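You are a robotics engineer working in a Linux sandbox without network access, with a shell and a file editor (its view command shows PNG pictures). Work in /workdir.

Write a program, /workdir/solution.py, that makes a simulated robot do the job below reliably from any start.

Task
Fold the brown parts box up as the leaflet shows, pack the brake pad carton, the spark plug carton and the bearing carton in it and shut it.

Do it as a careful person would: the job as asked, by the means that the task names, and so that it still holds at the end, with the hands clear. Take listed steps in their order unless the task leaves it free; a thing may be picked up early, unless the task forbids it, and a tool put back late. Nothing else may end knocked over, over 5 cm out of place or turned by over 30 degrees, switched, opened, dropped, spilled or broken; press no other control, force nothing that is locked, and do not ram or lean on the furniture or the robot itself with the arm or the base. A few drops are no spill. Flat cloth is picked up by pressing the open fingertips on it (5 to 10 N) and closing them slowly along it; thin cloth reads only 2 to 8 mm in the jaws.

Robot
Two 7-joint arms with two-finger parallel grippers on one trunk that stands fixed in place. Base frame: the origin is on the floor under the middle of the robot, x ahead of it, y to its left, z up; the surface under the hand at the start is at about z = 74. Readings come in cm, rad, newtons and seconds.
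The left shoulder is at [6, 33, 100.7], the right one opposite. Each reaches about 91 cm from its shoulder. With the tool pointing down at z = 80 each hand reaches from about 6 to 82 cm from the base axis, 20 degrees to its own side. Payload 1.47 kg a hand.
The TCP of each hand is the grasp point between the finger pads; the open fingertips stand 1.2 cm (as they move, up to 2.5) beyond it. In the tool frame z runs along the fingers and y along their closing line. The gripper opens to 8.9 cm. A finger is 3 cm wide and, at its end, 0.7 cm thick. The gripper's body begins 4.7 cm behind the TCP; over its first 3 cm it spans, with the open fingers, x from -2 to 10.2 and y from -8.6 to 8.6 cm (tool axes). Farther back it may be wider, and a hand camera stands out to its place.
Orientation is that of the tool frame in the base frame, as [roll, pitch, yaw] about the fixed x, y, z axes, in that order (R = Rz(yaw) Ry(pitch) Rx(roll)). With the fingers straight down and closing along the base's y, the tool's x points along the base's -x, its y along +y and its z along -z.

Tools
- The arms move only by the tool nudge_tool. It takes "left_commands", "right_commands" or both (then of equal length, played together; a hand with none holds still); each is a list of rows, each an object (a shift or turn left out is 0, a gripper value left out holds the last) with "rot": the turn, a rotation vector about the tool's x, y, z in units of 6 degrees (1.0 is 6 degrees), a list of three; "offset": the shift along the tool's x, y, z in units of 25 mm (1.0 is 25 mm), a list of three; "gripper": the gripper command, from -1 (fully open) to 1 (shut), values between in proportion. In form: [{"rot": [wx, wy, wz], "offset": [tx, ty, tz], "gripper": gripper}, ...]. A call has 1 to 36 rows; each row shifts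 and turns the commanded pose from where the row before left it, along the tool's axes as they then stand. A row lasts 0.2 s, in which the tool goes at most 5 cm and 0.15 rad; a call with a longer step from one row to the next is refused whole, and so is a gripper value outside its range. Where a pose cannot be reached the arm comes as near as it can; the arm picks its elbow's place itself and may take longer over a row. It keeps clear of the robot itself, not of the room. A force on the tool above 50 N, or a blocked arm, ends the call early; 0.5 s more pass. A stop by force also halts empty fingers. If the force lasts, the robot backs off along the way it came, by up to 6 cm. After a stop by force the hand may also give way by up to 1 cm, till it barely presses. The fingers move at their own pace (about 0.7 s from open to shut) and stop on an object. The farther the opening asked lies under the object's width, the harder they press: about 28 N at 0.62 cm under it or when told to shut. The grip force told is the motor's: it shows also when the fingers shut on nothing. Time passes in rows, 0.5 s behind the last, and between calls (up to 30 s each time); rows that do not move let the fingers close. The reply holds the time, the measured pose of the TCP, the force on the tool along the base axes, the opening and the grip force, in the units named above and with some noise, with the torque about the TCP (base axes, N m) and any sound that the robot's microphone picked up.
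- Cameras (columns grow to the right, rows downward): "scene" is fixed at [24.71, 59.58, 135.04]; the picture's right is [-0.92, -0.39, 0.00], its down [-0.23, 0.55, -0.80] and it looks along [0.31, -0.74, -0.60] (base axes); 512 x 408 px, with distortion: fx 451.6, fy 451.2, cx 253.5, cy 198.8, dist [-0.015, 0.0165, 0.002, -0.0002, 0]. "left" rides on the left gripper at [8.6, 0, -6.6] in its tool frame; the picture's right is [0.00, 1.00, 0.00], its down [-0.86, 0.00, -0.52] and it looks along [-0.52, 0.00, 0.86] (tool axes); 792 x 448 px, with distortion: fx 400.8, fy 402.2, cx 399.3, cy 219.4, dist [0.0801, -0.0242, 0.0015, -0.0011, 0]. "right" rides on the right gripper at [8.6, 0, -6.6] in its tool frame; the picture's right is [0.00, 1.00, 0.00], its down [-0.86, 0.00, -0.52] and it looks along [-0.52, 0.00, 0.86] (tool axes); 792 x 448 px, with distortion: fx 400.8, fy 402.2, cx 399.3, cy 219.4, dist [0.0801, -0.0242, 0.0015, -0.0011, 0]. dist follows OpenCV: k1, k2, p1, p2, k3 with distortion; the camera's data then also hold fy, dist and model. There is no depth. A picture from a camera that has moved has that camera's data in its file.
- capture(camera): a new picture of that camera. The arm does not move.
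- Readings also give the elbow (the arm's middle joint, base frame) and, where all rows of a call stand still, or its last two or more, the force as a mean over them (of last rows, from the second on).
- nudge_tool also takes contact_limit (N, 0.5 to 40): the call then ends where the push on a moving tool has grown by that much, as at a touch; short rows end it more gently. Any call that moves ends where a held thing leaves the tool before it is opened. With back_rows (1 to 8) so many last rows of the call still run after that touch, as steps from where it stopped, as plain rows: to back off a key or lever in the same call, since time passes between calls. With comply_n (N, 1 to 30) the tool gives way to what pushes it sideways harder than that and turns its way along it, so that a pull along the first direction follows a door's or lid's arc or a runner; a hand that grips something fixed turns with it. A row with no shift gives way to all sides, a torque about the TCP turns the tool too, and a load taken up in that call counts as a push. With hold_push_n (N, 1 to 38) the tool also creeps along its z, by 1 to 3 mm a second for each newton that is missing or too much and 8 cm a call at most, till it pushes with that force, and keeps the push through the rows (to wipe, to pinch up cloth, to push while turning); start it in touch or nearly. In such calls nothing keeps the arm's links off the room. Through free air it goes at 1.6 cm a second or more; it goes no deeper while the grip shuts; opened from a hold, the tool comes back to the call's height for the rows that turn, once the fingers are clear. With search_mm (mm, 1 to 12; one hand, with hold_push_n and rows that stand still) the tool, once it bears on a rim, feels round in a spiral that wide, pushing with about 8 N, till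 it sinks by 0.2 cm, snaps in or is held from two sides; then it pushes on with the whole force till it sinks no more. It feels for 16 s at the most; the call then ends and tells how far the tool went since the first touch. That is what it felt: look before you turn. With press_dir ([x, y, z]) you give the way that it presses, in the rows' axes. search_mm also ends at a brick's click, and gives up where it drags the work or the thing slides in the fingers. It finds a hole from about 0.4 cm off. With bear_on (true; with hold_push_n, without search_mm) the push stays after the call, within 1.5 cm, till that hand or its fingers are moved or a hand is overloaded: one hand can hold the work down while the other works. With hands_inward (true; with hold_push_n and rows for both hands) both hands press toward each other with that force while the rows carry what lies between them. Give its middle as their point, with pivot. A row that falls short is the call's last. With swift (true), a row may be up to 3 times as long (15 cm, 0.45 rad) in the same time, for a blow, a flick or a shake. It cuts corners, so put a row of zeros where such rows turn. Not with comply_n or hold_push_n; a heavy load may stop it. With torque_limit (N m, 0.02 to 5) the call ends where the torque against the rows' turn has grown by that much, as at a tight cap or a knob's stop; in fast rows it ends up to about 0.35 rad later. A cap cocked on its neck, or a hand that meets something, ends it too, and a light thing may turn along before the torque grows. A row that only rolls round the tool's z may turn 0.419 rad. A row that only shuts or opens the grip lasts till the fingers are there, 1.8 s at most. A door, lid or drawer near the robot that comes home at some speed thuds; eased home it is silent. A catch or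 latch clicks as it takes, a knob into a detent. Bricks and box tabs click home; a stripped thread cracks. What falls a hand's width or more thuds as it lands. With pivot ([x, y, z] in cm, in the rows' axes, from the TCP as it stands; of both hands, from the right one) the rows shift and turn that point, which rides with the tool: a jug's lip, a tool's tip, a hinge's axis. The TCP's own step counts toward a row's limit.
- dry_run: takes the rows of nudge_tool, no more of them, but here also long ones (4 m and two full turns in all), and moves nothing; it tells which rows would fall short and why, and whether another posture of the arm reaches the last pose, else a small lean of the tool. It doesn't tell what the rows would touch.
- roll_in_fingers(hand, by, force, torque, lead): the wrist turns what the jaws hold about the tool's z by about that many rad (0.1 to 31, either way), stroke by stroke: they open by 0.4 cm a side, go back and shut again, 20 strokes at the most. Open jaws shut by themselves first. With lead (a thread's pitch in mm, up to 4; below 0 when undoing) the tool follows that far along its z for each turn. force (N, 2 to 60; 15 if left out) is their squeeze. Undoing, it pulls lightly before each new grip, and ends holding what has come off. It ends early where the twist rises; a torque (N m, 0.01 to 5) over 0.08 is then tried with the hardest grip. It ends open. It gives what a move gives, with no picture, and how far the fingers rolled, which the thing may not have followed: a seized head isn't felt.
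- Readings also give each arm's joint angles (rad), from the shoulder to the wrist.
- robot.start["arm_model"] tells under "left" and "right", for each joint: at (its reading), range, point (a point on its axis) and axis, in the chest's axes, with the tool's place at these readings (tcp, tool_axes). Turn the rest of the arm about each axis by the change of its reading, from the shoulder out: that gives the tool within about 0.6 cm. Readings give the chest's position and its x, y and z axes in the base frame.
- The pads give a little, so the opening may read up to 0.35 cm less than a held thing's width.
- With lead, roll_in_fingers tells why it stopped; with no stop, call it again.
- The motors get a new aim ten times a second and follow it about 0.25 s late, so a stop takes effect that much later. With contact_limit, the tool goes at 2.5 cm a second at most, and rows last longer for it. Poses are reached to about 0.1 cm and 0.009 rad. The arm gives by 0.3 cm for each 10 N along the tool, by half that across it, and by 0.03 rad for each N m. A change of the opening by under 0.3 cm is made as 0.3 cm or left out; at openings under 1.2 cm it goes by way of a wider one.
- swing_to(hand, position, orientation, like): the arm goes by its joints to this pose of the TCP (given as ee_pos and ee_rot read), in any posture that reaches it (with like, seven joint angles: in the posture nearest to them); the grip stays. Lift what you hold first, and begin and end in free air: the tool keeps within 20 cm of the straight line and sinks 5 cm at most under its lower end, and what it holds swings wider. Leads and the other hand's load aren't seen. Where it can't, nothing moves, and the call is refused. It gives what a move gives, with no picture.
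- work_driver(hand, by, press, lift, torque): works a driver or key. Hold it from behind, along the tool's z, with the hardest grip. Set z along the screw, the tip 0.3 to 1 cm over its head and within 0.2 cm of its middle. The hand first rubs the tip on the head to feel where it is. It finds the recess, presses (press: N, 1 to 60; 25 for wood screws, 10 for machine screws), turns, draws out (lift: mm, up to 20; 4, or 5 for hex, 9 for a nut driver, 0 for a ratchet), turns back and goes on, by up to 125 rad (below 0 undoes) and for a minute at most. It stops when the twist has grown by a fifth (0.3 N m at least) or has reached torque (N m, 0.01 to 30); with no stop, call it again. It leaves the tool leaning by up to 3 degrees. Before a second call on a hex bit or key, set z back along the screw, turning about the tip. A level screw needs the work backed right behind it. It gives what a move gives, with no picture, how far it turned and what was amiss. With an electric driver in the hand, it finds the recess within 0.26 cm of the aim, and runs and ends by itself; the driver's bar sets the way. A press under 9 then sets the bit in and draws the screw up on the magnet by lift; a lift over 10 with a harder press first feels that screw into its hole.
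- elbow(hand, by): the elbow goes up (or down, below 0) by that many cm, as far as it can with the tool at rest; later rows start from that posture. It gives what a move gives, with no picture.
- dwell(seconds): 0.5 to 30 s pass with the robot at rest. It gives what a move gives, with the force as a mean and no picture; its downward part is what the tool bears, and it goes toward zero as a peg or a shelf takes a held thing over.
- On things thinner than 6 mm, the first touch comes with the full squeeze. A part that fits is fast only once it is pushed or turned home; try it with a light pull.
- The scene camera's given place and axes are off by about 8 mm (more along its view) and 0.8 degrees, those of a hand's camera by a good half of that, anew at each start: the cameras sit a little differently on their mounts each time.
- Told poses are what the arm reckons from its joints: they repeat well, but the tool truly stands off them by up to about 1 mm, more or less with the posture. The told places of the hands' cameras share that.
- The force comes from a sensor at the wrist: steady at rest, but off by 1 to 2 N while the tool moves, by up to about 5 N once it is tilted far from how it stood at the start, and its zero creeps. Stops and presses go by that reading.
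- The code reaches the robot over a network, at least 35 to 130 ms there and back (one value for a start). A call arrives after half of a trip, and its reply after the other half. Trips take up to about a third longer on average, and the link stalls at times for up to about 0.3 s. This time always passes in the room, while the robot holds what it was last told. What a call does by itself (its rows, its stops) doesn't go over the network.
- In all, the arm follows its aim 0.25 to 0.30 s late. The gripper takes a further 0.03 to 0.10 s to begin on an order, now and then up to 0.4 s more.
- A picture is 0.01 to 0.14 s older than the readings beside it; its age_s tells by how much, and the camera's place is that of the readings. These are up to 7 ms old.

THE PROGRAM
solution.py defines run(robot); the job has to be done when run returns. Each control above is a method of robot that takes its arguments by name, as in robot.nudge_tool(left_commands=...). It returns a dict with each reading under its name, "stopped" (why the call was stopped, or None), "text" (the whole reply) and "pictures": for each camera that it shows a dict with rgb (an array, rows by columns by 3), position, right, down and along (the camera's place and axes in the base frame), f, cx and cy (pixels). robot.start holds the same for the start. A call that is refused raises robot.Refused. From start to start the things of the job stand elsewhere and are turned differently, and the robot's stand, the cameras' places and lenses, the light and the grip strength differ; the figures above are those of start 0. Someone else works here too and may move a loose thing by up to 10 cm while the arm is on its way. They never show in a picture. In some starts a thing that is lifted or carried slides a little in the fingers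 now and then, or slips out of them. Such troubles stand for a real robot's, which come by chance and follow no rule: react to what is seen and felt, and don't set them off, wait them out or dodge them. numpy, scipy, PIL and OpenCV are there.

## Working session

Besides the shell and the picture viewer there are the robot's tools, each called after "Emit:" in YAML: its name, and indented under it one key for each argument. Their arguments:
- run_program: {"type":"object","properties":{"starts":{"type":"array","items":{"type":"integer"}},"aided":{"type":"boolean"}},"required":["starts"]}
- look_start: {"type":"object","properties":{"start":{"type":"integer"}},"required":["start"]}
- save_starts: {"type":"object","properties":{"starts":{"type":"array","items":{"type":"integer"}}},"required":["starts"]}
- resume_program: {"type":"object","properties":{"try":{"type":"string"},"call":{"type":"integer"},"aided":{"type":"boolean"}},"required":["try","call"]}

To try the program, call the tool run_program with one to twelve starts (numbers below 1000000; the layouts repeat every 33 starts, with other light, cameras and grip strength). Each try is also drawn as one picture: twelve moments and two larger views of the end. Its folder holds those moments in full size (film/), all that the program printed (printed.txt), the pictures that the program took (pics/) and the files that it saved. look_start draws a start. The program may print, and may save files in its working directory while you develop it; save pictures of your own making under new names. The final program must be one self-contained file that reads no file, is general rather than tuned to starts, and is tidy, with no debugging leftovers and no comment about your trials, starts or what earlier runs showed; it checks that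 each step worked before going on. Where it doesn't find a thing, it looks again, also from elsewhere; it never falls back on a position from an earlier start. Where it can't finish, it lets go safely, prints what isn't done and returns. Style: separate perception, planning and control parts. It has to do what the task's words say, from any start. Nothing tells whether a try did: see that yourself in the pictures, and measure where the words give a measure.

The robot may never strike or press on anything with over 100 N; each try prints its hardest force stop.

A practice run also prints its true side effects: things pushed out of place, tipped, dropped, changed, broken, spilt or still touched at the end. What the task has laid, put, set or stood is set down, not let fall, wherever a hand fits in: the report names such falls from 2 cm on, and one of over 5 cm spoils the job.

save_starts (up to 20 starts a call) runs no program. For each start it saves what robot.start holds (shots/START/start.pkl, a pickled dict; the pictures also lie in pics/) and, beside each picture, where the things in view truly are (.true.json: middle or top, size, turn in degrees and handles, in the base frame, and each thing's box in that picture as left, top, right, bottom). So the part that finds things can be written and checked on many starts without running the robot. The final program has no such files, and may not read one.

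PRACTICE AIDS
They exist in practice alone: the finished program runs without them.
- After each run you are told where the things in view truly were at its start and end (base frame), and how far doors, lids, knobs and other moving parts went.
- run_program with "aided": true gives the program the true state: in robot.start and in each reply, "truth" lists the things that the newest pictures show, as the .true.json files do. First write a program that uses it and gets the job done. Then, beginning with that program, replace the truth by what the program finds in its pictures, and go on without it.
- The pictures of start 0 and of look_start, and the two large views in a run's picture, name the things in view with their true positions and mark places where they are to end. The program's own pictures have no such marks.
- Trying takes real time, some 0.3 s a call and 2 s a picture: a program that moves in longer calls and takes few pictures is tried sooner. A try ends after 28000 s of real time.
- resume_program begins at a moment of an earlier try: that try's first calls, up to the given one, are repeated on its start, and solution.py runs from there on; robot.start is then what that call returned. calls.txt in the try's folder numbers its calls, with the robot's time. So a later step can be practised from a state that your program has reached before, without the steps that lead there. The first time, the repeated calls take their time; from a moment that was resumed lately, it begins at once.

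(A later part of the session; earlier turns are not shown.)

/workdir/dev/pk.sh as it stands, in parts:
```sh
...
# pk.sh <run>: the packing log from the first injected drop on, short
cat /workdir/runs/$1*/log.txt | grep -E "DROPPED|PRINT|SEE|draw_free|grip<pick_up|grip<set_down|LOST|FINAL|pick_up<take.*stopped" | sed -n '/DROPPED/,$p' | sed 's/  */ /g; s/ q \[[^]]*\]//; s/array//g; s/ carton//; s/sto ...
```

```bash
cd /workdir; grep -E "^==|PRINT|drag<" runs/051_start49/log.txt | sed 's/  */ /g; s/ q \[[^]]*\]//' | cut -c1-110;  sed -n '/== shut/,$p' runs/051_start49/log.txt | sed 's/  */ /g; s/ q \[[^]]*\]//; s/array//g; s/stopped in row/STOP/' | cut -c1-170; ls runs/051_start49/pics | grep png | tail -12
```

```text
== displace 0
 9 247.8 r drag<f [ 7.05 -4.09 4.09] F [-1.1 -0.2 2.2] op 0.27 24.8 
 10 249.0 r grip<drag<f [ 7.11 -4.19 4. ] F [-0.1 -0. 0.1] op 5.02 0.1 
== raise the front wall 27
 21 278.0 r drag<bring<bring_to_workplace [ -7. -14.39 4.03] F [-1. -0.6 6.1] op 0.27 24.7 
 22 279.6 r grip<drag<bring [ -7.04 -14.36 3.99] F [-0.1 -0.1 0.1] op 5.02 0.0 
== displace 115
 41 334.9 r drag<f [ 5.22 -14.09 4.08] F [-0.4 0.8 3.2] op 0.27 24.8 
 42 336.1 r grip<drag<f [ 5.23 -14.11 3.93] F [-0.2 0.2 0.2] op 5.02 0.1 
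== roll the front wall over and lock it 144
 63 372.9 r drag<bring<bring_to_workplace [-4.54 -3.48 4.08] F [-2. -0.7 6.6] op 0.27 24.8 
 64 374.1 r grip<drag<bring [-4.5 -3.58 4.02] F [-0.2 0.3 0.4] op 5.02 0.0 
== raise the back wall 292
== fold the lid's wings 340
== fold the lid's flap 472
== pack the cartons 557
PRINT Setback: it slipped out of the left hand.
PRINT Setback: it slipped out of the left hand.
== shut the lid 727
PRINT Setback: injected lid failure.
PRINT Setback: the flap did not go in.
PRINT SETBACK shut the lid the box does not look as expected
== shut the lid 727
 246 767.1 l travel<stand_by<close [ 4.01 14. 22.04] F [-0. -0.3 -0.2] op 8.89 0.1 
LOOK 247 #53 right shut [44. 0.26 1.25] err [-0.01 0.01 0.15] sup 0.74 {}
 248 769.9 r travel<swing_over<close [19.01 -1.51 9.02] F [0.2 0.1 0.8] op 8.85 0.0 
 249 777.7 r swing_over<close<shut [-1.27 -1.65 16.25] F [ 1.8 -0. 1.1] op 8.89 0.9 
 250 781.1 r swing_over<close<shut [-6.86 -1.57 9.62] F [-0.1 0.3 2. ] op 8.89 0.3 
LOOK 251 #54 left shut [43.83 0.21 1.35] err [2.25 0.02 0.32] sup 0.57 {lid: (69, 67)}
 252 786.1 l travel<back_up<close [9.78 1.1 3.3 ] F [-0.1 -0.3 -0.4] op 0.0 22.6 
 253 787.9 l back_up<close<shut [8.81 1.02 3.39] F [ 1.8 0.1 -0.2] op 0.0 21.7 
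 254 790.7 r tuck<close<shut [-7.53 -1.6 7.45] F [-0.1 -0.1 1.5] op 8.85 0.5 
PRINT Setback: injected lid failure.
 255 792.1 l let_go<let_go<shut [8.75 0.98 3.42] F [ 0.4 -0.6 0. ] op 1.48 0.0 
 256 795.9 l shift<let_go<let_go [ 8.75 1. 15.9 ] F [-0.1 -0.4 -0.2] op 1.48 0.0 
 257 797.1 r let_go<let_go<shut [-7.5 -1.58 7.36] F [ 0.4 -0.2 1.5] op 8.89 0.4 
 258 799.9 r shift<let_go<let_go [-7.59 -1.53 16.03] F [ 0.3 -0.1 0.6] op 8.85 0.0 
 259 802.1 r travel<stand_by<check [ 4.03 -13.92 22.03] F [ 0.6 -0. 0.5] op 8.85 0.0 
 260 806.3 l travel<look<check [ 3.98 14.02 21.97] F [-0. -0.4 -0.2] op 8.89 0.2 
LOOK 261 #55 left shut [43.64 0.22 1.46] err [-0.05 0.04 0.07] sup 0.69 {back wall: (52, 52), lid: (47, 47), flap: (64, 63)}
 262 813.5 l travel<look<check [-0.66 17.02 27.02] F [ 0.1 -0.5 -0.1] op 8.89 0.1 
LOOK 263 #56 left shut [43.65 0.21 1.51] err [-0.05 0.03 0.09] sup 0.72 {back wall: (51, 52), lid: (48, 47), flap: (63, 63)}
 264 827.2 l travel<look<check [ 8.19 12.97 27.91] F [-0. -0.2 -0.2] op 8.89 0.2 
LOOK 265 #57 left shut [43.65 0.21 1.49] err [-0.05 0.03 0.03] sup 0.74 {back wall: (52, 52), lid: (47, 47), flap: (64, 63)}
 266 847.8 l travel<stand_by<close [ 3.99 14. 22.03] F [-0. -0.4 0.1] op 8.89 0.0 
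LOOK 267 #58 right shut [43.67 0.21 1.34] err [-0.01 0.04 -0.02] sup 0.75 {}
 268 850.4 r travel<swing_over<close [ 5.27 -1.51 16.24] F [0.3 0.1 0.6] op 8.85 0.1 
 269 855.5 r swing_over<close<shut [-5.78 -1.11 11.32] F [ 9.4 -1.4 22.4] op 8.82 0.0 
LOOK 270 left shut LOST {x: 39, yaw: -2, front wall: 89, wall top: 84, inner wall: 95, back wall: 72, lid: 61, flap: 63, Lside: 90, Lfront ear: 90, Lback ear: 91, Lwing: 
LOOK 270 left shut LOST {x: 39, yaw: -2, front wall: 89, wall top: 84, inner wall: 95, back wall: 72, lid: 61, flap: 63, Lside: 90, Lfront ear: 90, Lback ear: 91, Lwing: 
 271 858.7 l travel<look<close [-1.03 16.94 27.05] F [-0.2 -0.3 -0.1] op 8.89 0.1 
LOOK 272 #60 left shut [38.69 0.51 -2.63] err [-0.14 -0.11 -1.09] sup 0.47 {lid: (54, 64)}
 273 865.6 l travel<back_up<close [9.8 1.12 3.38] F [-0.1 -0.2 -0.3] op 0.0 22.4 
 274 867.4 l back_up<close<shut [8.86 1.02 3.39] F [ 1.5 0.7 -0.3] op 0.0 21.8 
 275 872.4 r tuck<tuck<close [-5.48 -1.35 10.03] F [1.3 0.3 1.6] op 5.59 3.2 ['STOP 20 (right hand): the held thing left the tool; the commanded pose is now th']
 276 873.2 r tuck<tuck<close [-5.44 -1.37 10.06] F [1.2 2.1 3.1] op 5.59 3.2 
 277 879.4 r tuck<tuck<close [-5.37 -1.5 9.02] F [-0.7 1.3 2.4] op 3.38 2.0 
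 278 882.1 r tuck<tuck<close [-5.66 -1.44 8.36] F [ 1.4 -0.2 4. ] op 3.69 5.5 ['STOP 11 (right hand): the force on the tool changed by as much as was asked; the']
PRINT Setback: the flap did not go in.
 279 883.5 l let_go<let_go<shut [8.85 1. 3.4 ] F [ 0. -0.2 -0.3] op 1.48 0.0 
 280 887.3 l shift<let_go<let_go [ 8.88 1.06 15.92] F [ 0.1 -0.3 -0.1] op 1.48 0.0 
 281 888.7 r let_go<let_go<shut [-5.71 -1.46 8.37] F [ 0. -0.5 1.9] op 5.28 1.0 
 282 891.3 r shift<let_go<let_go [-5.58 -1.48 15.95] F [0.2 0.2 0.9] op 5.24 0.1 ['heard: thud, thud']
 283 893.5 r travel<stand_by<check [ 4.2 -14.02 21.88] F [0.4 0.2 0.7] op 8.89 0.0 
 284 897.7 l travel<look<check [ 3.99 13.99 21.95] F [ 0.2 -0.4 0.1] op 8.89 0.1 
LOOK 285 left shut LOST {x: 39, y: 1, yaw: -2, front wall: 89, wall top: 84, inner wall: 95, back wall: 80, lid: 64, flap: 63, Lside: 90, Lfront ear: 90, Lback ear: 91, L
LOOK 285 left shut LOST {x: 39, y: 1, yaw: -2, front wall: 89, wall top: 84, inner wall: 95, back wall: 80, lid: 64, flap: 63, Lside: 90, Lfront ear: 90, Lback ear: 91, L
 286 912.0 l travel<look<check [-1.04 16.99 27. ] F [ 0.2 -0.2 -0.1] op 8.89 0.0 
LOOK 287 left shut LOST {x: 39, y: 1, yaw: -2, front wall: 89, wall top: 84, inner wall: 95, back wall: 80, lid: 64, flap: 63, Lside: 90, Lfront ear: 90, Lback ear: 91, L
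LOOK 287 left shut LOST {x: 39, y: 1, yaw: -2, front wall: 89, wall top: 84, inner wall: 95, back wall: 80, lid: 64, flap: 63, Lside: 90, Lfront ear: 90, Lback ear: 91, L
 288 936.0 l travel<look<check [ 8.08 12.99 27.93] F [ 0.3 -0.2 -0.2] op 8.89 0.0 
LOOK 289 left shut LOST {x: 39, y: 1, yaw: -2, front wall: 89, wall top: 84, inner wall: 95, back wall: 80, lid: 64, flap: 63, Lside: 90, Lfront ear: 90, Lback ear: 91, L
LOOK 289 left shut LOST {x: 39, y: 1, yaw: -2, front wall: 89, wall top: 84, inner wall: 95, back wall: 80, lid: 64, flap: 63, Lside: 90, Lfront ear: 90, Lback ear: 91, L
PRINT SETBACK shut the lid the box does not look as expected
FINAL 34.39999999999994 {x: np.float64(38.8), y: np.float64(0.6), yaw: np.float64(-1.5), floor: 0.0, front wall: 89.4, wall top: 83.8, inner wall: 95.2, back wall: 80.1, 
379_left.png
390_left.png
392_left.png
394_left.png
397_right.png
400_left.png
402_left.png
416_left.png
418_left.png
420_left.png
421_left.png
423_right.png
```

```bash
cd /workdir; wc -l runs/051_start49/calls.txt; sed -n '333,350p' runs/051_start49/calls.txt | cut -c1-100; python3 - <<'EOF'
import cv2,glob,numpy as np
fs=['runs/051_start49/pics/%s.png'%n for n in('390_left','397_right','400_left','402_left')]
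im=[cv2.resize(cv2.imread(f),None,fx=.75,fy=.75) for f in fs]
cv2.imwrite('/tmp/m.png',np.vstack([np.hstack(im[:2]),np.hstack(im[2:])]))
EOF
```

```text
372 runs/051_start49/calls.txt
333 786.1 s nudge_tool
334 787.9 s nudge_tool
335 790.7 s nudge_tool
336 792.1 s nudge_tool
337 795.9 s nudge_tool
338 797.1 s nudge_tool
339 799.9 s nudge_tool
340 802.1 s nudge_tool
341 806.3 s nudge_tool
342 806.3 s capture
343 813.5 s nudge_tool
344 813.6 s capture
345 827.2 s nudge_tool
346 827.3 s capture
347 847.8 s nudge_tool
348 847.9 s capture
349 850.4 s nudge_tool
350 855.5 s nudge_tool
```

View /tmp/m.png

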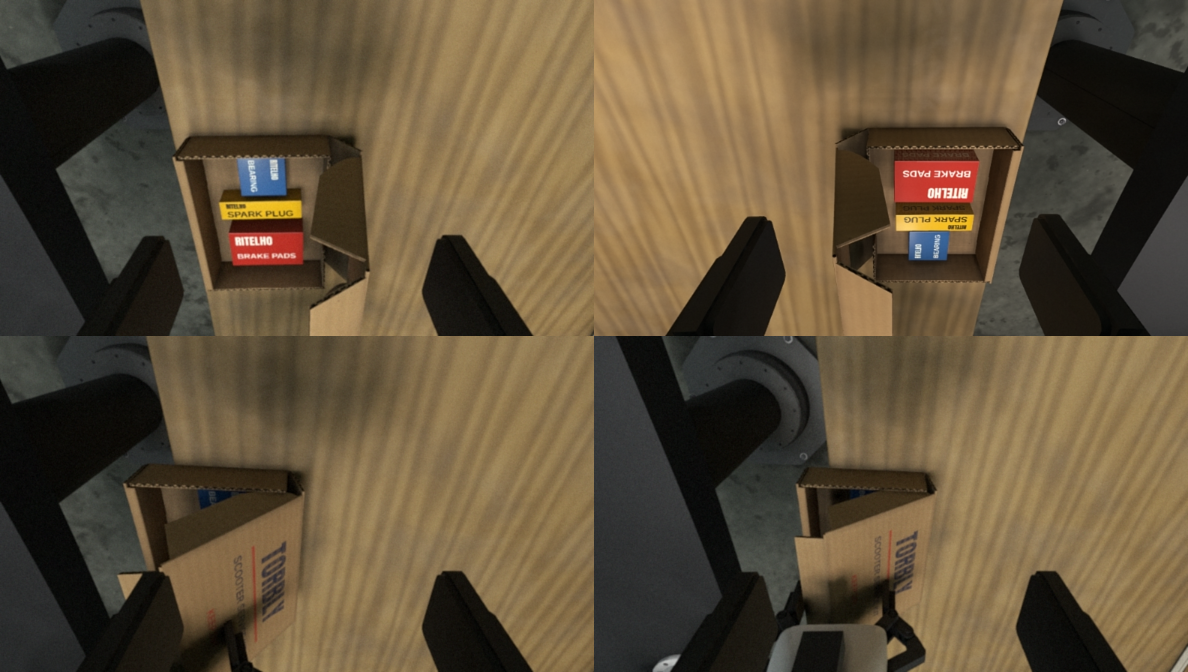

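```bash
cd /workdir; ls; wc -l src/*; cat src/e_job.py
```

```text
dev
pics
runs
shots
solution.py
src
start0
  217 src/a_geometry.py
  357 src/b_perception.py
  169 src/c_planning.py
  511 src/d_control.py
  459 src/e_job.py
 1713 total


# ======================================================================================
# The job
# ======================================================================================

ROLLED = {'front wall': 89.0, 'wall top': 98.0, 'inner wall': 14.0}
LOCKED = {'front wall': 89.5, 'wall top': 81.0, 'inner wall': 98.0}
SQUARE = {NAME[hand] + part: 89.5 for hand in HANDS for part in (' side', ' front ear')}
SHUT = {'back wall': 87.5, 'lid': 93.0, 'flap': 87.0}
AJAR = {'back wall': 90.0, 'lid': 68.0}
SIDE_UP = 68
HOLD_FLOOR, HOLD_LID = 1.5, 17.8
OVER_CARTONS, OVER_WALL = 3.2, 4.95     # heights at which a carton is carried


class Job:
    """Takes the leaflet's steps in order; each is repeated till the cameras show it done."""

    def __init__(self, robot):
        self.arms = Arms(robot)
        self.state = self.table_edge = self.work = self.first = None
        self.cartons, self.laid_in = {}, set()

    @property
    def box(self):
        return frame_of(self.state)

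    def steps(self):
        return [('find the blank and the cartons', self.survey),
                ('make room round the blank', self.make_room),
                ('fold up the sides', self.fold_sides),
                ('fold in the ears', self.fold_ears),
                ('raise the front wall', self.raise_front),
                ('roll the front wall over and lock it', self.lock_front),
                ('raise the back wall', self.raise_back),
                ("fold the lid's wings", self.fold_wings),
                ("fold the lid's flap", self.fold_flap),
                ('pack the cartons', self.pack),
                ('shut the lid', self.shut)]

    def insist(self, done, act, check, tries=4):
        """Acts and checks till it is done. After a setback both hands let go first."""
        for attempt in range(tries):
            if done():
                return
            try:
                act(attempt)
            except Setback as setback:
                print('Setback: %s.' % setback)
                self.let_go()
            check()
        if not done():
            raise Setback('it did not work in %d attempts' % tries)

    def insist_on_fold(self, done, act, hand, *loose):
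        self.insist(done, act, lambda: self.look(hand, *loose, expecting=done))

    def let_go(self):
        for hand in sorted(HANDS, key=lambda hand: hand in self.arms.pressing):
            self.arms.let_go(hand)

    # ---- Looking ----

    def go(self, hand, pose):
        now = self.arms.pose(hand)
        if np.linalg.norm(now.position - pose.position) > 1.5 or not np.allclose(now.axes, pose.axes, atol=0.06):
            self.arms.travel(hand, pose, 19)

    def stand_by(self, hand):
        self.go(hand, lookouts(self.box, hand)[0])

    def look(self, hand, *loose, expecting=lambda: True):
        """Brings the state up to date from the hand's lookout. Where the box is not found or
        is not as expected, views from other places are added."""
        views, before = [], self.state
        for pose in lookouts(self.box, hand):
            self.go(hand, pose)
            views.append(self.arms.view(hand))
            self.state = track_box(views, before, loose) or track_box(views[-1:], before, loose) or self.state
            if self.state is not before and expecting():
                return
        if self.state is before:
            raise Setback('the box does not look as expected')

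    def survey(self):
        """Finds the blank, the table's edge and the cartons, and calibrates the cameras."""
        views = [self.arms.view(hand, self.arms.robot.start) for hand in HANDS]
        inner_first = sorted(HANDS, key=lambda hand: hand * self.arms.pose(hand).position[1])
        for poses in zip(*map(survey_poses, inner_first)):
            for hand, pose in zip(inner_first, poses):
                self.arms.travel(hand, pose, 24)
            views = views + [self.arms.view(hand) for hand in HANDS]
            self.state = find_blank(views)
            self.table_edge = find_table_edge(views[-2:], self.state)
            if self.table_edge and support(views[-2:], self.state) > DOUBTFUL:
                for hand in sorted(HANDS, key=lambda hand: -hand * self.box.y):
                    self.stand_by(hand)
                views += [self.arms.view(hand) for hand in HANDS]
                self.state = calibrate(views, self.state)
                if all(support([view], self.state) > DOUBTFUL for view in views[-2:]):
                    break
            views = []
        else:
            raise Setback('the blank is not in sight')
        self.work, self.first = workplace(self.table_edge), first_side(self.box)
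        for carton in CARTONS:
            sighting = self.sight(views, carton)
            if not sighting or sighting.misfit > 3 * FLAT_ON_ITS_FACE:
                self.find(carton)

    def floor_at(self, frame):
        x, y, _ = self.box.local(frame.origin)
        return CARD if abs(x) < FLOOR_X and abs(y) < FLOOR_Y else 0.0

    def hand_for(self, carton):
        return LEFT if self.cartons[carton.name].y > self.box.y else RIGHT

    def sight(self, views, carton):
        sighting = sight_carton(views, self.state, carton, self.table_edge)
        if sighting and self.floor_at(sighting.frame):
            sighting = sight_carton(views, self.state, carton, self.table_edge, CARD)
        if sighting:
            self.cartons[carton.name] = sighting.frame
        return sighting

    def search(self, carton):
        """Looks all over the table for a carton that is not where it was."""
        for poses in zip(*map(survey_poses, HANDS)):
            for hand, pose in zip(HANDS, poses):
                self.arms.travel(hand, pose, 24)
            if self.sight([self.arms.view(hand) for hand in HANDS], carton):
                return
        raise Setback('the %s is not in sight' % carton.name)

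    def find(self, carton):
        """Measures a carton from close by, from several sides if it glares or is partly hidden."""
        if carton.name not in self.cartons:
            self.search(carton)
        sightings = []
        for azimuth in (0, 50, 100, -35):
            hand = self.hand_for(carton)
            self.stand_by(-hand)
            self.arms.travel(hand, close_look(self.cartons[carton.name], azimuth * hand), 19)
            sighting = self.sight([self.arms.view(hand)], carton)
            if not sighting:
                self.search(carton)
            elif sighting.misfit < FLAT_ON_ITS_FACE:
                return
            else:
                sightings.append(sighting)
        if sightings:
            self.cartons[carton.name] = min(sightings, key=lambda sighting: sighting.misfit).frame

    # ---- Moving cartons ----

    def other_cartons(self, carton):
        return np.vstack([carton_rim(other, self.cartons[other.name]) for other in CARTONS if other is not carton])

    def obstacles(self, carton):
        return np.vstack([self.other_cartons(carton), *EDGES.place(self.state, slice(None))])

    def free(self, carton):
        """Draws out a carton that lies so close to something that the fingers have no room."""
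        hand, frame, obstacles = self.hand_for(carton), self.cartons[carton.name], self.obstacles(carton)
        floor = self.floor_at(frame)
        azimuth, opening = choose_grip(hand, carton, frame, floor, obstacles)
        if crowding(carton_grip(frame, carton, floor, azimuth, opening), obstacles):
            draw_free(self.arms, hand, frame, azimuth, way_out(frame, obstacles, self.table_edge))
            self.find(carton)
            self.look(-self.hand_for(carton))

    def take(self, carton):
        """Grips a carton where it was just found; tells the hand, its azimuth on the carton
        and where the carton's near end lies in that hand's picture. A carton that turns out
        to lean on something is pulled off it."""
        self.free(carton)
        hand, frame, obstacles = self.hand_for(carton), self.cartons[carton.name], self.obstacles(carton)
        floor = self.floor_at(frame)
        azimuth, opening = choose_grip(hand, carton, frame, floor, obstacles)
        pick_up(self.arms, hand, carton, frame, floor, azimuth, opening)
        view = self.arms.view(hand)
        end = held_end(view, carton)
        if np.median(abs(end - expected_end(view, self.state, carton, frame, floor))) > 30:
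            self.arms.shift(hand, 4 * way_out(frame, obstacles, self.table_edge) + 0.5 * EZ, 0.5, contact_limit=4)
            raise Setback('the %s is gripped askew or off its middle' % carton.name)
        return hand, azimuth, end

    def make_room(self):
        for carton in sorted(CARTONS, key=lambda carton: -abs(self.cartons[carton.name].y)):
            self.park(carton)

    def park(self, carton):
        def clear():
            return not in_the_way(carton_rim(carton, self.cartons[carton.name]), self.box, self.work, self.first)

        def move_aside(_):
            place = parking_place(carton, self.cartons[carton.name], self.other_cartons(carton),
                                  self.table_edge, self.box, self.work, self.first)
            if not place:
                raise Setback('there is no free place for the ' + carton.name)
            hand, azimuth, _ = self.take(carton)
            carry(self.arms, hand, carton, place, azimuth, OVER_CARTONS)
            self.put_down(hand, carton, place, azimuth)

        if not clear():
            self.find(carton)
            self.insist(clear, move_aside, lambda: self.find(carton))

    def put_down(self, hand, carton, place, azimuth):
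        self.cartons[carton.name] = place
        if not set_down(self.arms, hand, carton, place, azimuth, self.floor_at(place)):
            raise Setback('the %s bears on something' % carton.name)

    def pack(self):
        """Setting a carton down can push another, so a second round checks them all."""
        for carton in CARTONS * 2:
            self.pack_one(carton)

    def pack_one(self, carton):
        def packed():
            return carton.name in self.laid_in and lies_in_place(self.box, carton, self.cartons[carton.name])

        def bring(attempt):
            self.laid_in.discard(carton.name)
            hand, azimuth, end = self.take(carton)
            source, final = self.cartons[carton.name], carton.azimuth * hand
            if not self.floor_at(source):
                beside = Frame(*self.box.world(vec(carton.place[0], 17 * hand, 0))[:2], self.box.yaw)
                carry(self.arms, hand, carton, beside, final, OVER_WALL)
                self.cartons[carton.name] = beside
                if attempt < 2 and abs(held_end(self.arms.view(hand), carton) - end).max() > 10:
                    print('The %s has slid in the fingers.' % carton.name)
                    return self.put_back(hand, carton, source, azimuth)
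            self.look(-hand)
            place = place_in_tray(self.box, carton)
            carry(self.arms, hand, carton, place, final, OVER_WALL)
            self.cartons[carton.name] = place
            if set_down(self.arms, hand, carton, place, final, CARD):
                self.laid_in.add(carton.name)
            else:
                self.put_back(hand, carton, source, azimuth)

        def check():
            self.find(carton)
            self.look(-self.hand_for(carton))

        self.find(carton)
        self.insist(packed, bring, check, tries=6)

    def put_back(self, hand, carton, source, azimuth):
        carry(self.arms, hand, carton, source, azimuth, OVER_WALL)
        self.put_down(hand, carton, source, azimuth)

    # ---- Folding ----

    def hold(self, hand, x):
        """Has the hand hold the box down, and the other hand see where the box then lies."""
        for _ in range(4):
            self.fetch_back()
            if holds(self.arms, self.box, hand, x):
                return
            self.stand_by(-hand)
            hold_down(self.arms, self.box, hand, x, 16 if self.state['floor'] > 5 else 10)
            self.look(-hand)
        raise Setback('the box cannot be held down')

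    def fetch_back(self):
        """Drags the box back if it has been moved off the workplace."""
        has_handle = self.state[NAME[self.first] + ' side'] > SIDE_UP and self.state['floor'] < 5
        if has_handle and not self.box.near(self.work, 2.5, 12):
            self.make_room()
            self.bring_to_workplace()

    def fold_sides(self):
        self.fold_side(self.first)
        self.bring_to_workplace()
        self.fold_side(-self.first)

    def fold_side(self, hand):
        side, front, back = (NAME[hand] + part for part in (' side', ' front ear', ' back ear'))

        def fold(attempt):
            self.hold(-hand, 0)
            panel = FlatPanel(self.arms, self.box, hand, 0, FLOOR_Y, WALL)
            if self.state[side] > 14 or panel.prise(15 + 1.5 * attempt, 48):
                panel.push_over()

        ears_alike = [{**guess, back: guess[front]} for guess in angles_between({side: (0, 100), front: (-45, 5)})]
        self.insist_on_fold(lambda: self.state[side] > SIDE_UP, fold, hand, ears_alike)

    def bring_to_workplace(self):
        hand = self.first

        def bring(_):
            self.look(-hand)
            self.go(-hand, min((lookouts(frame, -hand)[0] for frame in (self.box, self.work)),
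                               key=lambda pose: hand * pose.position[1]))
            drag(self.arms, self.box, hand, self.work)
            self.state.update(x=self.work.x, y=self.work.y, yaw=self.work.yaw)

        self.insist(lambda: self.box.near(self.work, 0.8, 2.5), bring, lambda: self.look(-hand))

    def fold_ears(self):
        self.fold_ears_of(-self.first, 0)
        self.fold_ears_of(self.first, HOLD_FLOOR)

    def fold_ears_of(self, hand, hold_at):
        ears = {BACK: (NAME[hand] + ' back ear', 80), FRONT: (NAME[hand] + ' front ear', 62)}

        def unfolded():
            return [end for end, (name, least) in ears.items() if self.state[name] < least]

        def fold(_):
            self.hold(-hand, hold_at)
            for end in unfolded():
                fold_ear(self.arms, self.box, hand, end)

        self.insist_on_fold(lambda: not unfolded(), fold, hand,
                            *(angles_between({name: (-50, 130)}) for name, _ in ears.values()))

    def raise_front(self):
        hand = self.first

        def lift(_):
            self.hold(-hand, HOLD_FLOOR)
            raise_front_wall(self.arms, self.box, hand)

        self.insist_on_fold(lambda: self.state['front wall'] > 28, lift, hand, angles_between({'front wall': (0, 70)}))

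    def lock_front(self):
        """A wall whose tabs stand on the floor looks like a locked one, so they must be heard too."""
        arms, roller, squeezer = self.arms, self.first, -self.first
        sprung = [{'front wall': wall, 'wall top': 65 * curl, 'inner wall': 50 * curl}
                  for wall in sweep(25, 65, 3) for curl in sweep(0, 1.2, 0.1)]

        def lock(_):
            arms.clicks = 0
            self.look(squeezer)
            self.fetch_back()
            if self.state['wall top'] < 35:
                pinch_side(arms, self.box, squeezer, 1.5)
                self.look(roller)
                roll_wall_top(arms, self.box, roller)
                arms.grip(squeezer, 4)
                take_over_inner_wall(arms, self.box, squeezer)
                arms.shift(roller, self.box.axes @ vec(0, 1.5 * roller, 5), 1.0)
                self.look(roller, [ROLLED])
                pinch_side(arms, self.box, roller, 1.5)
            else:
                pinch_side(arms, self.box, roller, 1.5)
                self.look(squeezer)
                (take_over_inner_wall if upright() else catch_inner_wall)(arms, self.box, squeezer)
            squeeze_inner_wall(arms, self.box, squeezer)
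            press_wall_top(arms, self.box, squeezer)
            arms.grip(roller, 4)

        def upright():
            return self.state['front wall'] > 80 and self.state['inner wall'] > 85

        def check():
            self.stand_by(squeezer)
            self.look(roller, [LOCKED] + sprung, expecting=upright)

        self.insist(lambda: upright() and arms.clicks > 0, lock, check, tries=5)
        self.state.update(LOCKED, **SQUARE)

    def raise_back(self):
        hand = -self.first

        def rear(_):
            self.hold(-hand, HOLD_LID)
            raise_back_wall(self.arms, self.box, hand, self.state['floor'])

        self.insist_on_fold(lambda: self.state['floor'] > 20, rear, hand, angles_between({'floor': (0, 60)}))

    def fold_wings(self):
        self.fold_wing(-self.first)
        self.fold_wing(self.first)

    def fold_wing(self, hand):
        wing = NAME[hand] + ' wing'

        def fold(attempt):
            self.hold(-hand, HOLD_LID)
            panel = FlatPanel(self.arms, self.box, hand, HOLD_LID, LID_Y, TUCK)
            self.arms.travel(hand, panel.finger(TUCK + 0.7, 10), 16)
            if self.state[wing] > 14:
                panel.curl_over(self.state[wing] + 3)
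            elif panel.prise(17 + 1.5 * attempt, 55):
                panel.curl_over(25)

        self.insist_on_fold(lambda: self.state[wing] > 80, fold, hand, angles_between({wing: (0, 110)}))

    def fold_flap(self):
        arms, holder, hand = self.arms, self.first, -self.first

        def fold(_):
            tilt = self.state['floor']
            grip_tray(arms, self.box, holder, tilt)
            self.stand_by(hand)
            if tilt:
                lower_tray(arms, self.box, holder, tilt)
                self.state.update({'floor': 0.0, 'back wall': tilt})
            self.look(hand, angles_between({'back wall': (5, 60)}))
            bend_flap(arms, self.box, hand, rise_of(panel_points(self.state, 'flap')[1])[0])
            self.stand_by(hand)
            arms.grip(holder, 3.5)

        def bent():
            return self.state['flap'] > 45

        def check():
            lid = {'floor': (5, 60)} if self.state['floor'] else {'back wall': (5, 50), 'lid': (0, 36)}
            self.look(hand, angles_between(lid), angles_between({'flap': (0, 110)}), expecting=bent)

        self.insist(bent, fold, check)
        self.stand_by(holder)

    def shut(self):
        sprung = [{**guess, 'flap': self.state['flap']}
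                  for guess in angles_between({'back wall': (25, 90), 'lid': (5, 80)})]

        def close(_):
            self.stand_by(LEFT)
            self.look(RIGHT)
            lid = Lid(self.arms, self.box, RIGHT)
            lid.swing_over(panel_points(self.state, 'flap')[0])
            self.state.update(AJAR)
            self.look(LEFT, angles_between({'lid': (55, 80)}))
            lid.box = self.box
            lid.back_up(LEFT)
            lid.tuck()
            self.stand_by(RIGHT)
            self.arms.shift(LEFT, 1.5 * self.box.axes[:, 0])

        def is_shut():
            return self.state['back wall'] + self.state['lid'] > 177

        def check():
            self.stand_by(RIGHT)
            self.look(LEFT, [SHUT] + sprung, expecting=is_shut)

        self.insist(is_shut, close, check)


def run(robot):
    job = Job(robot)
    steps = job.steps()
    try:
        while steps:
            steps[0][1]()
            steps.pop(0)
    except Setback as setback:
        print('Stopped: %s.' % setback)
        print('Not done: %s.' % '; '.join(name for name, _ in steps))
        job.let_go()
    else:
        print('The box is folded, packed and shut.')
```

```bash
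cd /workdir; cat src/d_control.py | sed -n 1,420p
```

```text
# ======================================================================================
# Control
# ======================================================================================

class Arms:
    """Moves the hands through absolute poses and keeps the latest readings."""

    MAX_ROWS = 36

    def __init__(self, robot):
        self.robot = robot
        self.reading = robot.start
        self.aim = {hand: self.pose(hand) for hand in HANDS}
        self.pressing = set()
        self.clicks = 0

    def pose(self, hand):
        angles = self.reading[NAME[hand] + '_ee_rot']
        return Pose(np.array(self.reading[NAME[hand] + '_ee_pos']),
                    Rotation.from_euler('xyz', angles).as_matrix())

    def view(self, hand, reply=None):
        """A new picture from the hand's camera, or the one in an earlier reply."""
        picture = (reply or self.robot.capture(camera=NAME[hand]))['pictures'][NAME[hand]]
        return View(hand, picture, {each: self.pose(each)._replace(opening=self.opening(each)) for each in HANDS})

    def point(self, hand, tool_point):
        pose = self.pose(hand)
        return pose.position + pose.axes @ tool_point

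    def force(self, hand):
        return np.array(self.reading[NAME[hand] + '_ft_force'])

    def opening(self, hand):
        return self.reading[NAME[hand] + '_opening']

    def move(self, hand, path, step=4.0, rest=0, carrying=False, may_stop=False, **options):
        """Runs through the poses and rests some rows; tells whether a touch ended it early."""
        todo = subdivide(self.aim[hand], path + path[-1:] * rest, step)
        while todo:
            batch = todo[:self.MAX_ROWS]
            rows = [self.row(a, b) for a, b in zip([self.aim[hand]] + batch, batch)]
            try:
                self.reading = self.robot.nudge_tool(**{NAME[hand] + '_commands': rows}, **options)
            except self.robot.Refused as refusal:
                raise Setback('a move of the %s hand was refused' % NAME[hand]) from refusal
            text = self.reading['text']
            self.clicks += text.count('click')
            if not self.reading['stopped']:
                self.aim[hand], todo = batch[-1], todo[len(batch):]
                continue
            self.aim[hand] = self.pose(hand)
            if 'left the tool' not in text:
                if may_stop or 'contact_limit' in options:
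                    return True
                raise Setback('the %s hand was stopped' % NAME[hand])
            if carrying:
                raise Setback('it slipped out of the %s hand' % NAME[hand])
            row = re.search(r'in row (\d+)', text)
            done = int(row.group(1)) - 1 if row else len(batch) - 1
            todo = subdivide(self.aim[hand], todo[done:], step)
        return False

    @staticmethod
    def row(start, end):
        rotation = Rotation.from_matrix(start.axes.T @ end.axes).as_rotvec()
        row = {'offset': list((end.position - start.position) @ start.axes / 2.5),
               'rot': list(np.degrees(rotation) / 6)}
        if end.opening is not None:
            row['gripper'] = float(np.clip(1 - 2 * end.opening / OPEN, -1, 1))
        return row

    def travel(self, hand, goal, height, **options):
        """Goes up to the height above the table, over to the goal and down to it."""
        self.ease_off(hand)
        roll = np.degrees(self.reading[NAME[hand] + '_joint angles'][-1])
        self.move(hand, route(hand, self.aim[hand], roll, goal, height), rest=2, **options)
        self.aim[hand] = self.pose(hand)
        if np.linalg.norm(self.aim[hand].position - goal.position) > 1.0:
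            raise Setback('the %s hand fell short of its goal' % NAME[hand])

    def shift(self, hand, offset, step=1.5, **options):
        aim = self.aim[hand]
        return self.move(hand, [Pose(aim.position + offset, aim.axes)], step, **options)

    def grip(self, hand, opening, rest=0):
        self.move(hand, [self.aim[hand]._replace(opening=opening)], rest=rest)
        return self.opening(hand)

    def press_direction(self, hand):
        """Down and a little toward the shoulder: the way in which the tip does not skid."""
        to_shoulder = (shoulder(hand) - self.aim[hand].position) * (1, 1, 0)
        return unit(0.45 * unit(to_shoulder) - EZ)

    def press(self, hand):
        """Leaves the hand pressing, with less force where the arm is stretched or gives way."""
        force = np.interp(np.linalg.norm((self.aim[hand].position - shoulder(hand))[:2]), (60, 70), (36, 29))
        self.pressing.add(hand)
        for push in (force, force - 6, force - 12):
            aim = self.aim[hand]
            if not self.move(hand, [aim], rest=10, may_stop=True, hold_push_n=float(push), bear_on=True,
                             press_dir=list(self.press_direction(hand) @ aim.axes)):
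                return
        raise Setback('the %s hand cannot hold the box down' % NAME[hand])

    def ease_off(self, hand):
        if hand in self.pressing:
            self.pressing.remove(hand)
            self.aim[hand] = self.pose(hand)
            self.shift(hand, 0.4 * EZ - 3.2 * self.press_direction(hand), step=0.7, rest=2)
            self.aim[hand] = self.pose(hand)

    def let_go(self, hand):
        """Sets down what the hand carries, frees what it presses or pinches and draws it up."""
        self.ease_off(hand)
        self.aim[hand] = self.pose(hand)
        if self.opening(hand) > 2.1 and self.reading[NAME[hand] + '_grasp_force'] > 10:
            self.shift(hand, -6 * EZ, 0.5, contact_limit=4)
        rise = TABLE_Z + 16 - self.aim[hand].position[2]
        if rise > 0:
            self.move(hand, [self.aim[hand]._replace(opening=self.opening(hand) + 1.5)], rest=2, may_stop=True)
            self.shift(hand, rise * EZ, 0.8, may_stop=True)


# ---- Holding the box ----

def hold_spot(hand, x):
    """Where a hand holds the card down: on its own side, to leave room for the other hand."""
    return vec(x, 3.3 * hand, CARD)


def hold_down(arms, box, hand, x, height):
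    arms.travel(hand, box.tips_at(hold_spot(hand, x) + 0.62 * EZ, attitude(0, hand * EY, 20)), height)
    arms.press(hand)


def holds(arms, box, hand, x):
    miss = box.local(arms.point(hand, between_tips())) - hold_spot(hand, x)
    return hand in arms.pressing and np.linalg.norm(miss) < 2.0


def check_pinch(opening, thickness, what):
    if not thickness - 0.22 < opening < thickness + 0.2:
        raise Setback('%s is not between the fingers' % what)


def side_grip(box, hand, x, opening=None):
    return box.pose(vec(x, FLOOR_Y * hand, 1.6), attitude(0), opening, between_tips())


def pinch_side(arms, box, hand, x):
    """Takes the side wall next to the hand between the fingers, which stands it upright."""
    arms.travel(hand, side_grip(box, hand, x, 5.0), 10)
    check_pinch(arms.grip(hand, 0, rest=1), CARD, 'the side wall')


def drag(arms, box, hand, goal):
    pinch_side(arms, box, hand, 0)
    steps = int(max(np.linalg.norm(goal.origin - box.origin) / 1.5, abs(goal.yaw - box.yaw) / 3)) + 1
    arms.move(hand, [side_grip(box.blend(goal, k / steps), hand, 0) for k in range(1, steps + 1)], rest=2)
    arms.grip(hand, 5.0)


# ---- Folding a panel that lies flat on the table ----

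class FlatPanel:
    """Folds a side wall or a lid wing with the outer finger of the hand on that side."""

    def __init__(self, arms, box, hand, x, crease_y, width):
        self.arms, self.box, self.hand, self.width = arms, box, hand, width
        self.out = hand * EY
        self.crease = vec(x, crease_y * hand, 0)

    def finger(self, out, z, lean=3, opening=OPEN):
        place = self.crease + out * self.out + z * EZ
        return self.box.pad_at(place, attitude(0, self.out, lean), self.out, opening)

    def felt(self):
        """Where the end of the pad is, as the distance out from the crease and the height."""
        tip = pad_tip(attitude(0), self.out, self.arms.opening(self.hand))
        place = self.box.local(self.arms.point(self.hand, tip)) - self.crease
        return place @ self.out, place[2]

    def prise(self, push, top):
        """Pushes the pad against the cut edge and lifts it by friction till it stays ajar."""
        arms, hand, width = self.arms, self.hand, self.width
        arms.travel(hand, self.finger(width + 0.7, 0.6), 10)
        zero = arms.force(hand)

        def load():
            force = (arms.force(hand) - zero) @ self.box.axes
            return force @ self.out, force[2]

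        for z in np.arange(0.05, -0.9, -0.12):
            arms.move(hand, [self.finger(width + 0.7, z)], 0.15, rest=2)
            if load()[1] > 1.0:
                break
        z += load()[1] / STIFF_ALONG - 0.08
        out = width - 0.8 * push / STIFF_ACROSS
        for _ in range(4):
            arms.move(hand, [self.finger(out, z)], 0.25, rest=2)
            if load()[0] > push - 1.2:
                break
            out -= (push - load()[0]) / STIFF_ACROSS
        edge = self.felt()[0]
        preload = edge - out
        arms.move(hand, [self.finger(edge - width * (1 - cos(a)) - preload * np.interp(a, (30, 60), (1, 0.8)),
                                     z + 0.96 * width * sin(a))
                         for a in sweep(0, top, 4.5)[1:]], rest=2)
        held = load()[0] > push / 3
        way_down = [self.finger(edge * cos(a) + 0.3, z + edge * sin(a) - 0.2) for a in np.linspace(top - 8, 20, 3)]
        arms.move(hand, way_down + [self.finger(width + 1.2, 1.5)], 1.0)
        return held

    def push_over(self):
        """Gets under the raised panel and pushes it far past upright, as card springs back."""
        def behind(a):
            return self.finger(3.2 * cos(a), CREASE_Z + 3.2 * sin(a),
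                               np.interp(a, (90, 150), (35, 10)), np.interp(a, (60, 110), (OPEN, 4)))

        under = [self.finger(self.width + 0.9, 0.4, 25), self.finger(self.width - 0.8, 0.45, 25),
                 self.finger(self.width - 1.4, 1.0, 35)]
        self.arms.move(self.hand, under + [behind(a) for a in sweep(40, 170, 10)], 0.6, rest=5)
        self.arms.move(self.hand, [behind(a) for a in sweep(155, 70, 17)], 1.0)

    def curl_over(self, angle):
        """Carries the edge of a short, stiff panel round on the pad and then presses it flat."""
        width, lap = self.width, 0.9

        def on_edge(a, preload):
            return self.finger(width * cos(a) + CREASE_Z * sin(a) - preload, CREASE_Z + width * sin(a) - lap)

        def behind(a):
            return self.finger((width - lap) * cos(a), CREASE_Z + (width - lap) * sin(a),
                               np.interp(a, (90, 150), (3, 8)), np.interp(a, (90, 130), (OPEN, 5)))

        rise = [on_edge(angle, -1.2)] + [on_edge(a, 0.9) for a in np.arange(angle, 85, 6)] + [behind(90)]
        self.arms.move(self.hand, rise, 0.4, rest=2)
        self.arms.move(self.hand, [behind(a) for a in sweep(100, 185, 10)], 0.6, rest=5)
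        self.arms.move(self.hand, [behind(a) for a in sweep(175, 45, 22)] + [self.finger(width + 0.5, width + 1)], 1.0)


# ---- Ears and front wall ----

def fold_ear(arms, box, hand, end):
    """Sweeps an ear inward. A back ear is then clamped flat on its side wall, so that it
    springs back to square; a front ear stays short of square, to lean on the front wall."""
    axes = attitude(0)

    def behind(a):
        along = vec(end * cos(a), -hand * sin(a), 0)
        across = vec(-end * sin(a), -hand * cos(a), 0)
        stand_off = CREASE_Z + 1.45 * abs(sin(a)) + 1.3 * max(0, cos(a))
        place = vec(EAR_X * end, 9.2 * hand, 2.2) + 3.6 * along - stand_off * across
        return box.pad_at(place, axes, -hand * EY, np.interp(a, (10, 70), (0, 5)))

    arms.travel(hand, behind(-55), 9.5)
    if end == FRONT:
        arms.move(hand, [behind(a) for a in sweep(-40, 152, 15)], 1.2, rest=2)
        arms.move(hand, [behind(a) for a in sweep(135, 75, 20)], 1.5)
        return
    clamp = [box.tips_at(vec(2.6, (9.3 - w / 2) * hand, 2.2), axes, w) for w in (3.2, 2.4, 1.6)]
    arms.move(hand, [behind(a) for a in sweep(-40, 135, 15)], 1.2)
    arms.move(hand, clamp + [box.tips_at(vec(2.6, 8.85 * hand, 2.2), axes)], 0.4, rest=5)
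    clamped = arms.opening(hand)
    arms.move(hand, [box.tips_at(vec(2.6, 8.5 * hand, z), axes, 2.5) for z in (2.2, 6.0)], 0.8)
    if not 0.6 < clamped < 1.6:
        raise Setback('the back ear was not clamped')


def raise_front_wall(arms, box, hand):
    """Lifts the front wall from below, where it overhangs the table, and creases it upright."""
    def finger(x, z):
        return box.pad_at(vec(x, 4 * hand, z), attitude(-90 * hand, -EX, 35), -EX, 4.6)

    def behind(a):
        return finger(-FLOOR_X - 7.6 * cos(a), CREASE_Z + 7.6 * sin(a))

    arms.travel(hand, finger(-18, 1.5), 10)
    arms.move(hand, [finger(-17.6, -1.6), finger(-15.2, -1.6)] + [behind(a) for a in sweep(0, 90, 11)], 1.0, rest=2)
    arms.move(hand, [behind(a) for a in (70, 55, 40)] + [finger(-16.5, 8)], 1.5)


def roll_wall_top(arms, box, hand):
    """One finger stands the front wall up and rolls its top over the ears, while the other
    finger keeps the side wall upright, so that its ear lies low enough. It stays there."""
    opening = 6.0
    corner = between_tips(opening) + vec(1.43, hand * opening / 2, 0)

    def finger(x, z, other_y, pitch, lean=28):
        axes = turn(EY, -pitch) @ turn(EZ, -10 * hand) @ attitude(0, hand * EY, lean)
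        y = hand * (other_y + opening * axes[1, 1])
        return box.pose(vec(x, y, z), axes, opening, corner)

    def over(a, other_y):
        return finger(-7.1 + 2.6 * sin(a) - CREASE_Z * cos(a), 4.44 + 2.6 * cos(a) + CREASE_Z * sin(a),
                      other_y, 18 - a / 5)

    def down(a):
        return finger(-6.43 + 2.2 * cos(a) + CREASE_Z * sin(a), 4.44 - 2.2 * sin(a) + CREASE_Z * cos(a),
                      9.35, -a / 2)

    arms.travel(hand, finger(-17, 2.8, 11, 0, 5), 11)
    arms.move(hand, [finger(-15.8, 3.2, 11, 0, 5), finger(-13.5, 5, 11, 3, 12), finger(-10.3, 6.6, 11, 10, 22),
                     over(0, 11), over(20, 11)], 0.8, rest=2)
    arms.move(hand, [over(25, 9.3)], 0.5, rest=2)
    arms.move(hand, [over(a, 9.3) for a in range(35, 91, 11)] + [down(a) for a in (10, 20, 30)], 0.5, rest=2)


def astride_front_wall(box, hand, y, z, opening):
    return box.pad_at(vec(-7.4, y * hand, z), attitude(90 * hand), -EX, opening)


def take_over_inner_wall(arms, box, hand):
    """Comes down astride the front wall, the inner finger on the rolled-over inner wall."""
    arms.travel(hand, astride_front_wall(box, hand, 3, 6, 3.6), 11)
    arms.move(hand, [astride_front_wall(box, hand, 3, 3, 3.6)], 0.5, rest=2)


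def catch_inner_wall(arms, box, hand):
    """Gets astride a front wall that has sprung back with its top already rolled over. The
    outer finger stands it up, and the hand leans so that the inner finger shuts above it."""
    def fingers(x, z, lean, opening=OPEN):
        return box.pad_at(vec(x, 3 * hand, z), attitude(90 * hand, -EX, lean), -EX, opening)

    arms.travel(hand, fingers(-12.3, 1.6, 0), 11)
    arms.move(hand, [fingers(-10.8, 1.8, 4), fingers(-9.3, 2.9, 10), fingers(-7.4, 3.9, 16)], 0.6, rest=2)
    arms.move(hand, [fingers(-7.4, 3.9, 16, opening) for opening in (7.5, 6, 4.8, 3.8)], 0.4, rest=2)
    arms.move(hand, [astride_front_wall(box, hand, 3, 3, 3.6)], 0.2, rest=2)


def squeeze_inner_wall(arms, box, hand):
    """Squeezes the inner wall against the front wall. The pad goes down past its lower edge,
    between the tabs, and carries that edge along, so that the tabs do not jam on the floor.
    Where the fingers are too weak for the last bit, the arm tugs too."""
    def astride(y, z, opening):
        return astride_front_wall(box, hand, y, z, opening)

    arms.move(hand, [astride(2, 2.2, 3.3), astride(1, 1.3, 3.2), astride(1, 0.42, 3.2)], 0.4, rest=2)
    for opening in (2.6, 2.1, 1.6):
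        arms.move(hand, [astride(1, 0.42, opening)._replace(opening=opening - 0.5)], 0.4, rest=3)
    if arms.opening(hand) > 3.0:
        arms.grip(hand, 6.0)
        raise Setback('the inner wall does not bend down')
    for tug in (0.0, 0.4, 0.8, 1.2):
        arms.move(hand, [astride(1, 0.42, 1.0 - tug)._replace(opening=0)], 0.4, rest=5)
        if arms.opening(hand) < 3 * CARD + 0.17:
            break
    arms.move(hand, [astride(1, 0.6, 1.0)._replace(opening=3.5)], rest=2)
    arms.shift(hand, 7 * EZ)


def press_wall_top(arms, box, hand):
    """Pushes the inner wall's tabs down into their slots."""
    def tips(z):
        return box.tips_at(vec(-6.65, 3 * hand, z), attitude(90 * hand))

    arms.travel(hand, tips(7.5), 10)
    arms.move(hand, [tips(5.3)], 1.0, rest=2)
    arms.move(hand, [tips(4.15)], 0.25, rest=3)
    arms.move(hand, [tips(7.5)], 1.0)


# ---- Back wall, flap and lid ----

def grip_tray(arms, box, hand, tilt):
    arms.travel(hand, tray_grip(box, hand, tilt, 3.5), 11 if tilt < 5 else 16)
    check_pinch(arms.grip(hand, 0, rest=1), CARD, 'the side wall')


def raise_back_wall(arms, box, hand, tilt):
    """Creases the back wall by rolling the tray up onto it, while the lid is held down."""
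    top = farthest_roll(box, hand)
    grip_tray(arms, box, hand, tilt)
    arms.move(hand, [tray_grip(box, hand, a) for a in sweep(tilt + 5, top, 6)], rest=5)
    arms.move(hand, [tray_grip(box, hand, a) for a in sweep(top - 5, top / 2, 6)], rest=2)
    arms.grip(hand, 3.5)
    arms.shift(hand, box.axes @ turn(EY, top / 2) @ vec(0, 0, 4.5))


def lower_tray(arms, box, hand, tilt):
    """Sets the tray down again, which lifts the lid; the hand goes on holding it."""
    arms.move(hand, [tray_grip(box, hand, a) for a in sweep(tilt, 0, 6)], rest=2)


def bend_flap(arms, box, hand, slope):
    """Pushes the lid up to where its flap can be pinched, and bends the flap by leaning it
    forward while the lid goes down again."""
    def place(a, radius):
        return BACK_CREASE + vec(radius * cos(a), 2.5 * hand, radius * sin(a))

    def push(a, gap=0.0, opening=OPEN):
        axes = (turn(EY, np.interp(a, (45, 80), (-10, 6)))
                @ attitude(-90 * hand, hand * EY, np.interp(a, (40, 70), (20, 0))))
        return box.pad_at(place(a, WALL + LID + TUCK) + gap * EX + 2.0 * axes[:, 2], axes, EX, opening)

    def pinch(a, flap):
        axes = turn(EY, 90 - a - flap) @ attitude(-90 * hand)
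        return box.tips_at(place(a, WALL + LID) - 1.5 * axes[:, 2], axes)

    arms.travel(hand, push(slope, 1.2), 18)
    arms.move(hand, [push(a) for a in sweep(slope, 80, 3)], 1.0)
    arms.move(hand, [push(80, 0.2, opening) for opening in (7, 5.5, 4, 2.5, 1)] + [pinch(80, 4)], 0.5, rest=4)
    check_pinch(arms.opening(hand), CARD, 'the flap')
    arms.move(hand, [pinch(80 - 58 * share, 4 + 116 * share) for share in sweep(0, 1, 0.05)], rest=5)
    arms.move(hand, [pinch(22 + 14 * share, 120 - 55 * share) for share in sweep(0, 1, 0.15)], rest=1)
    arms.grip(hand, 3.0)
    arms.shift(hand, -4.0 * arms.aim[hand].axes[:, 2])


class Lid:
    """Shuts the lid with one hand: the rear finger pushes the lid, the front finger the flap.
    The gap is the angle that the lid still has to go."""

    CREASE = vec(FLOOR_X - 0.05, 0, CREASE_Z + WALL)

    def __init__(self, arms, box, hand):
        self.arms, self.box, self.hand = arms, box, hand
```

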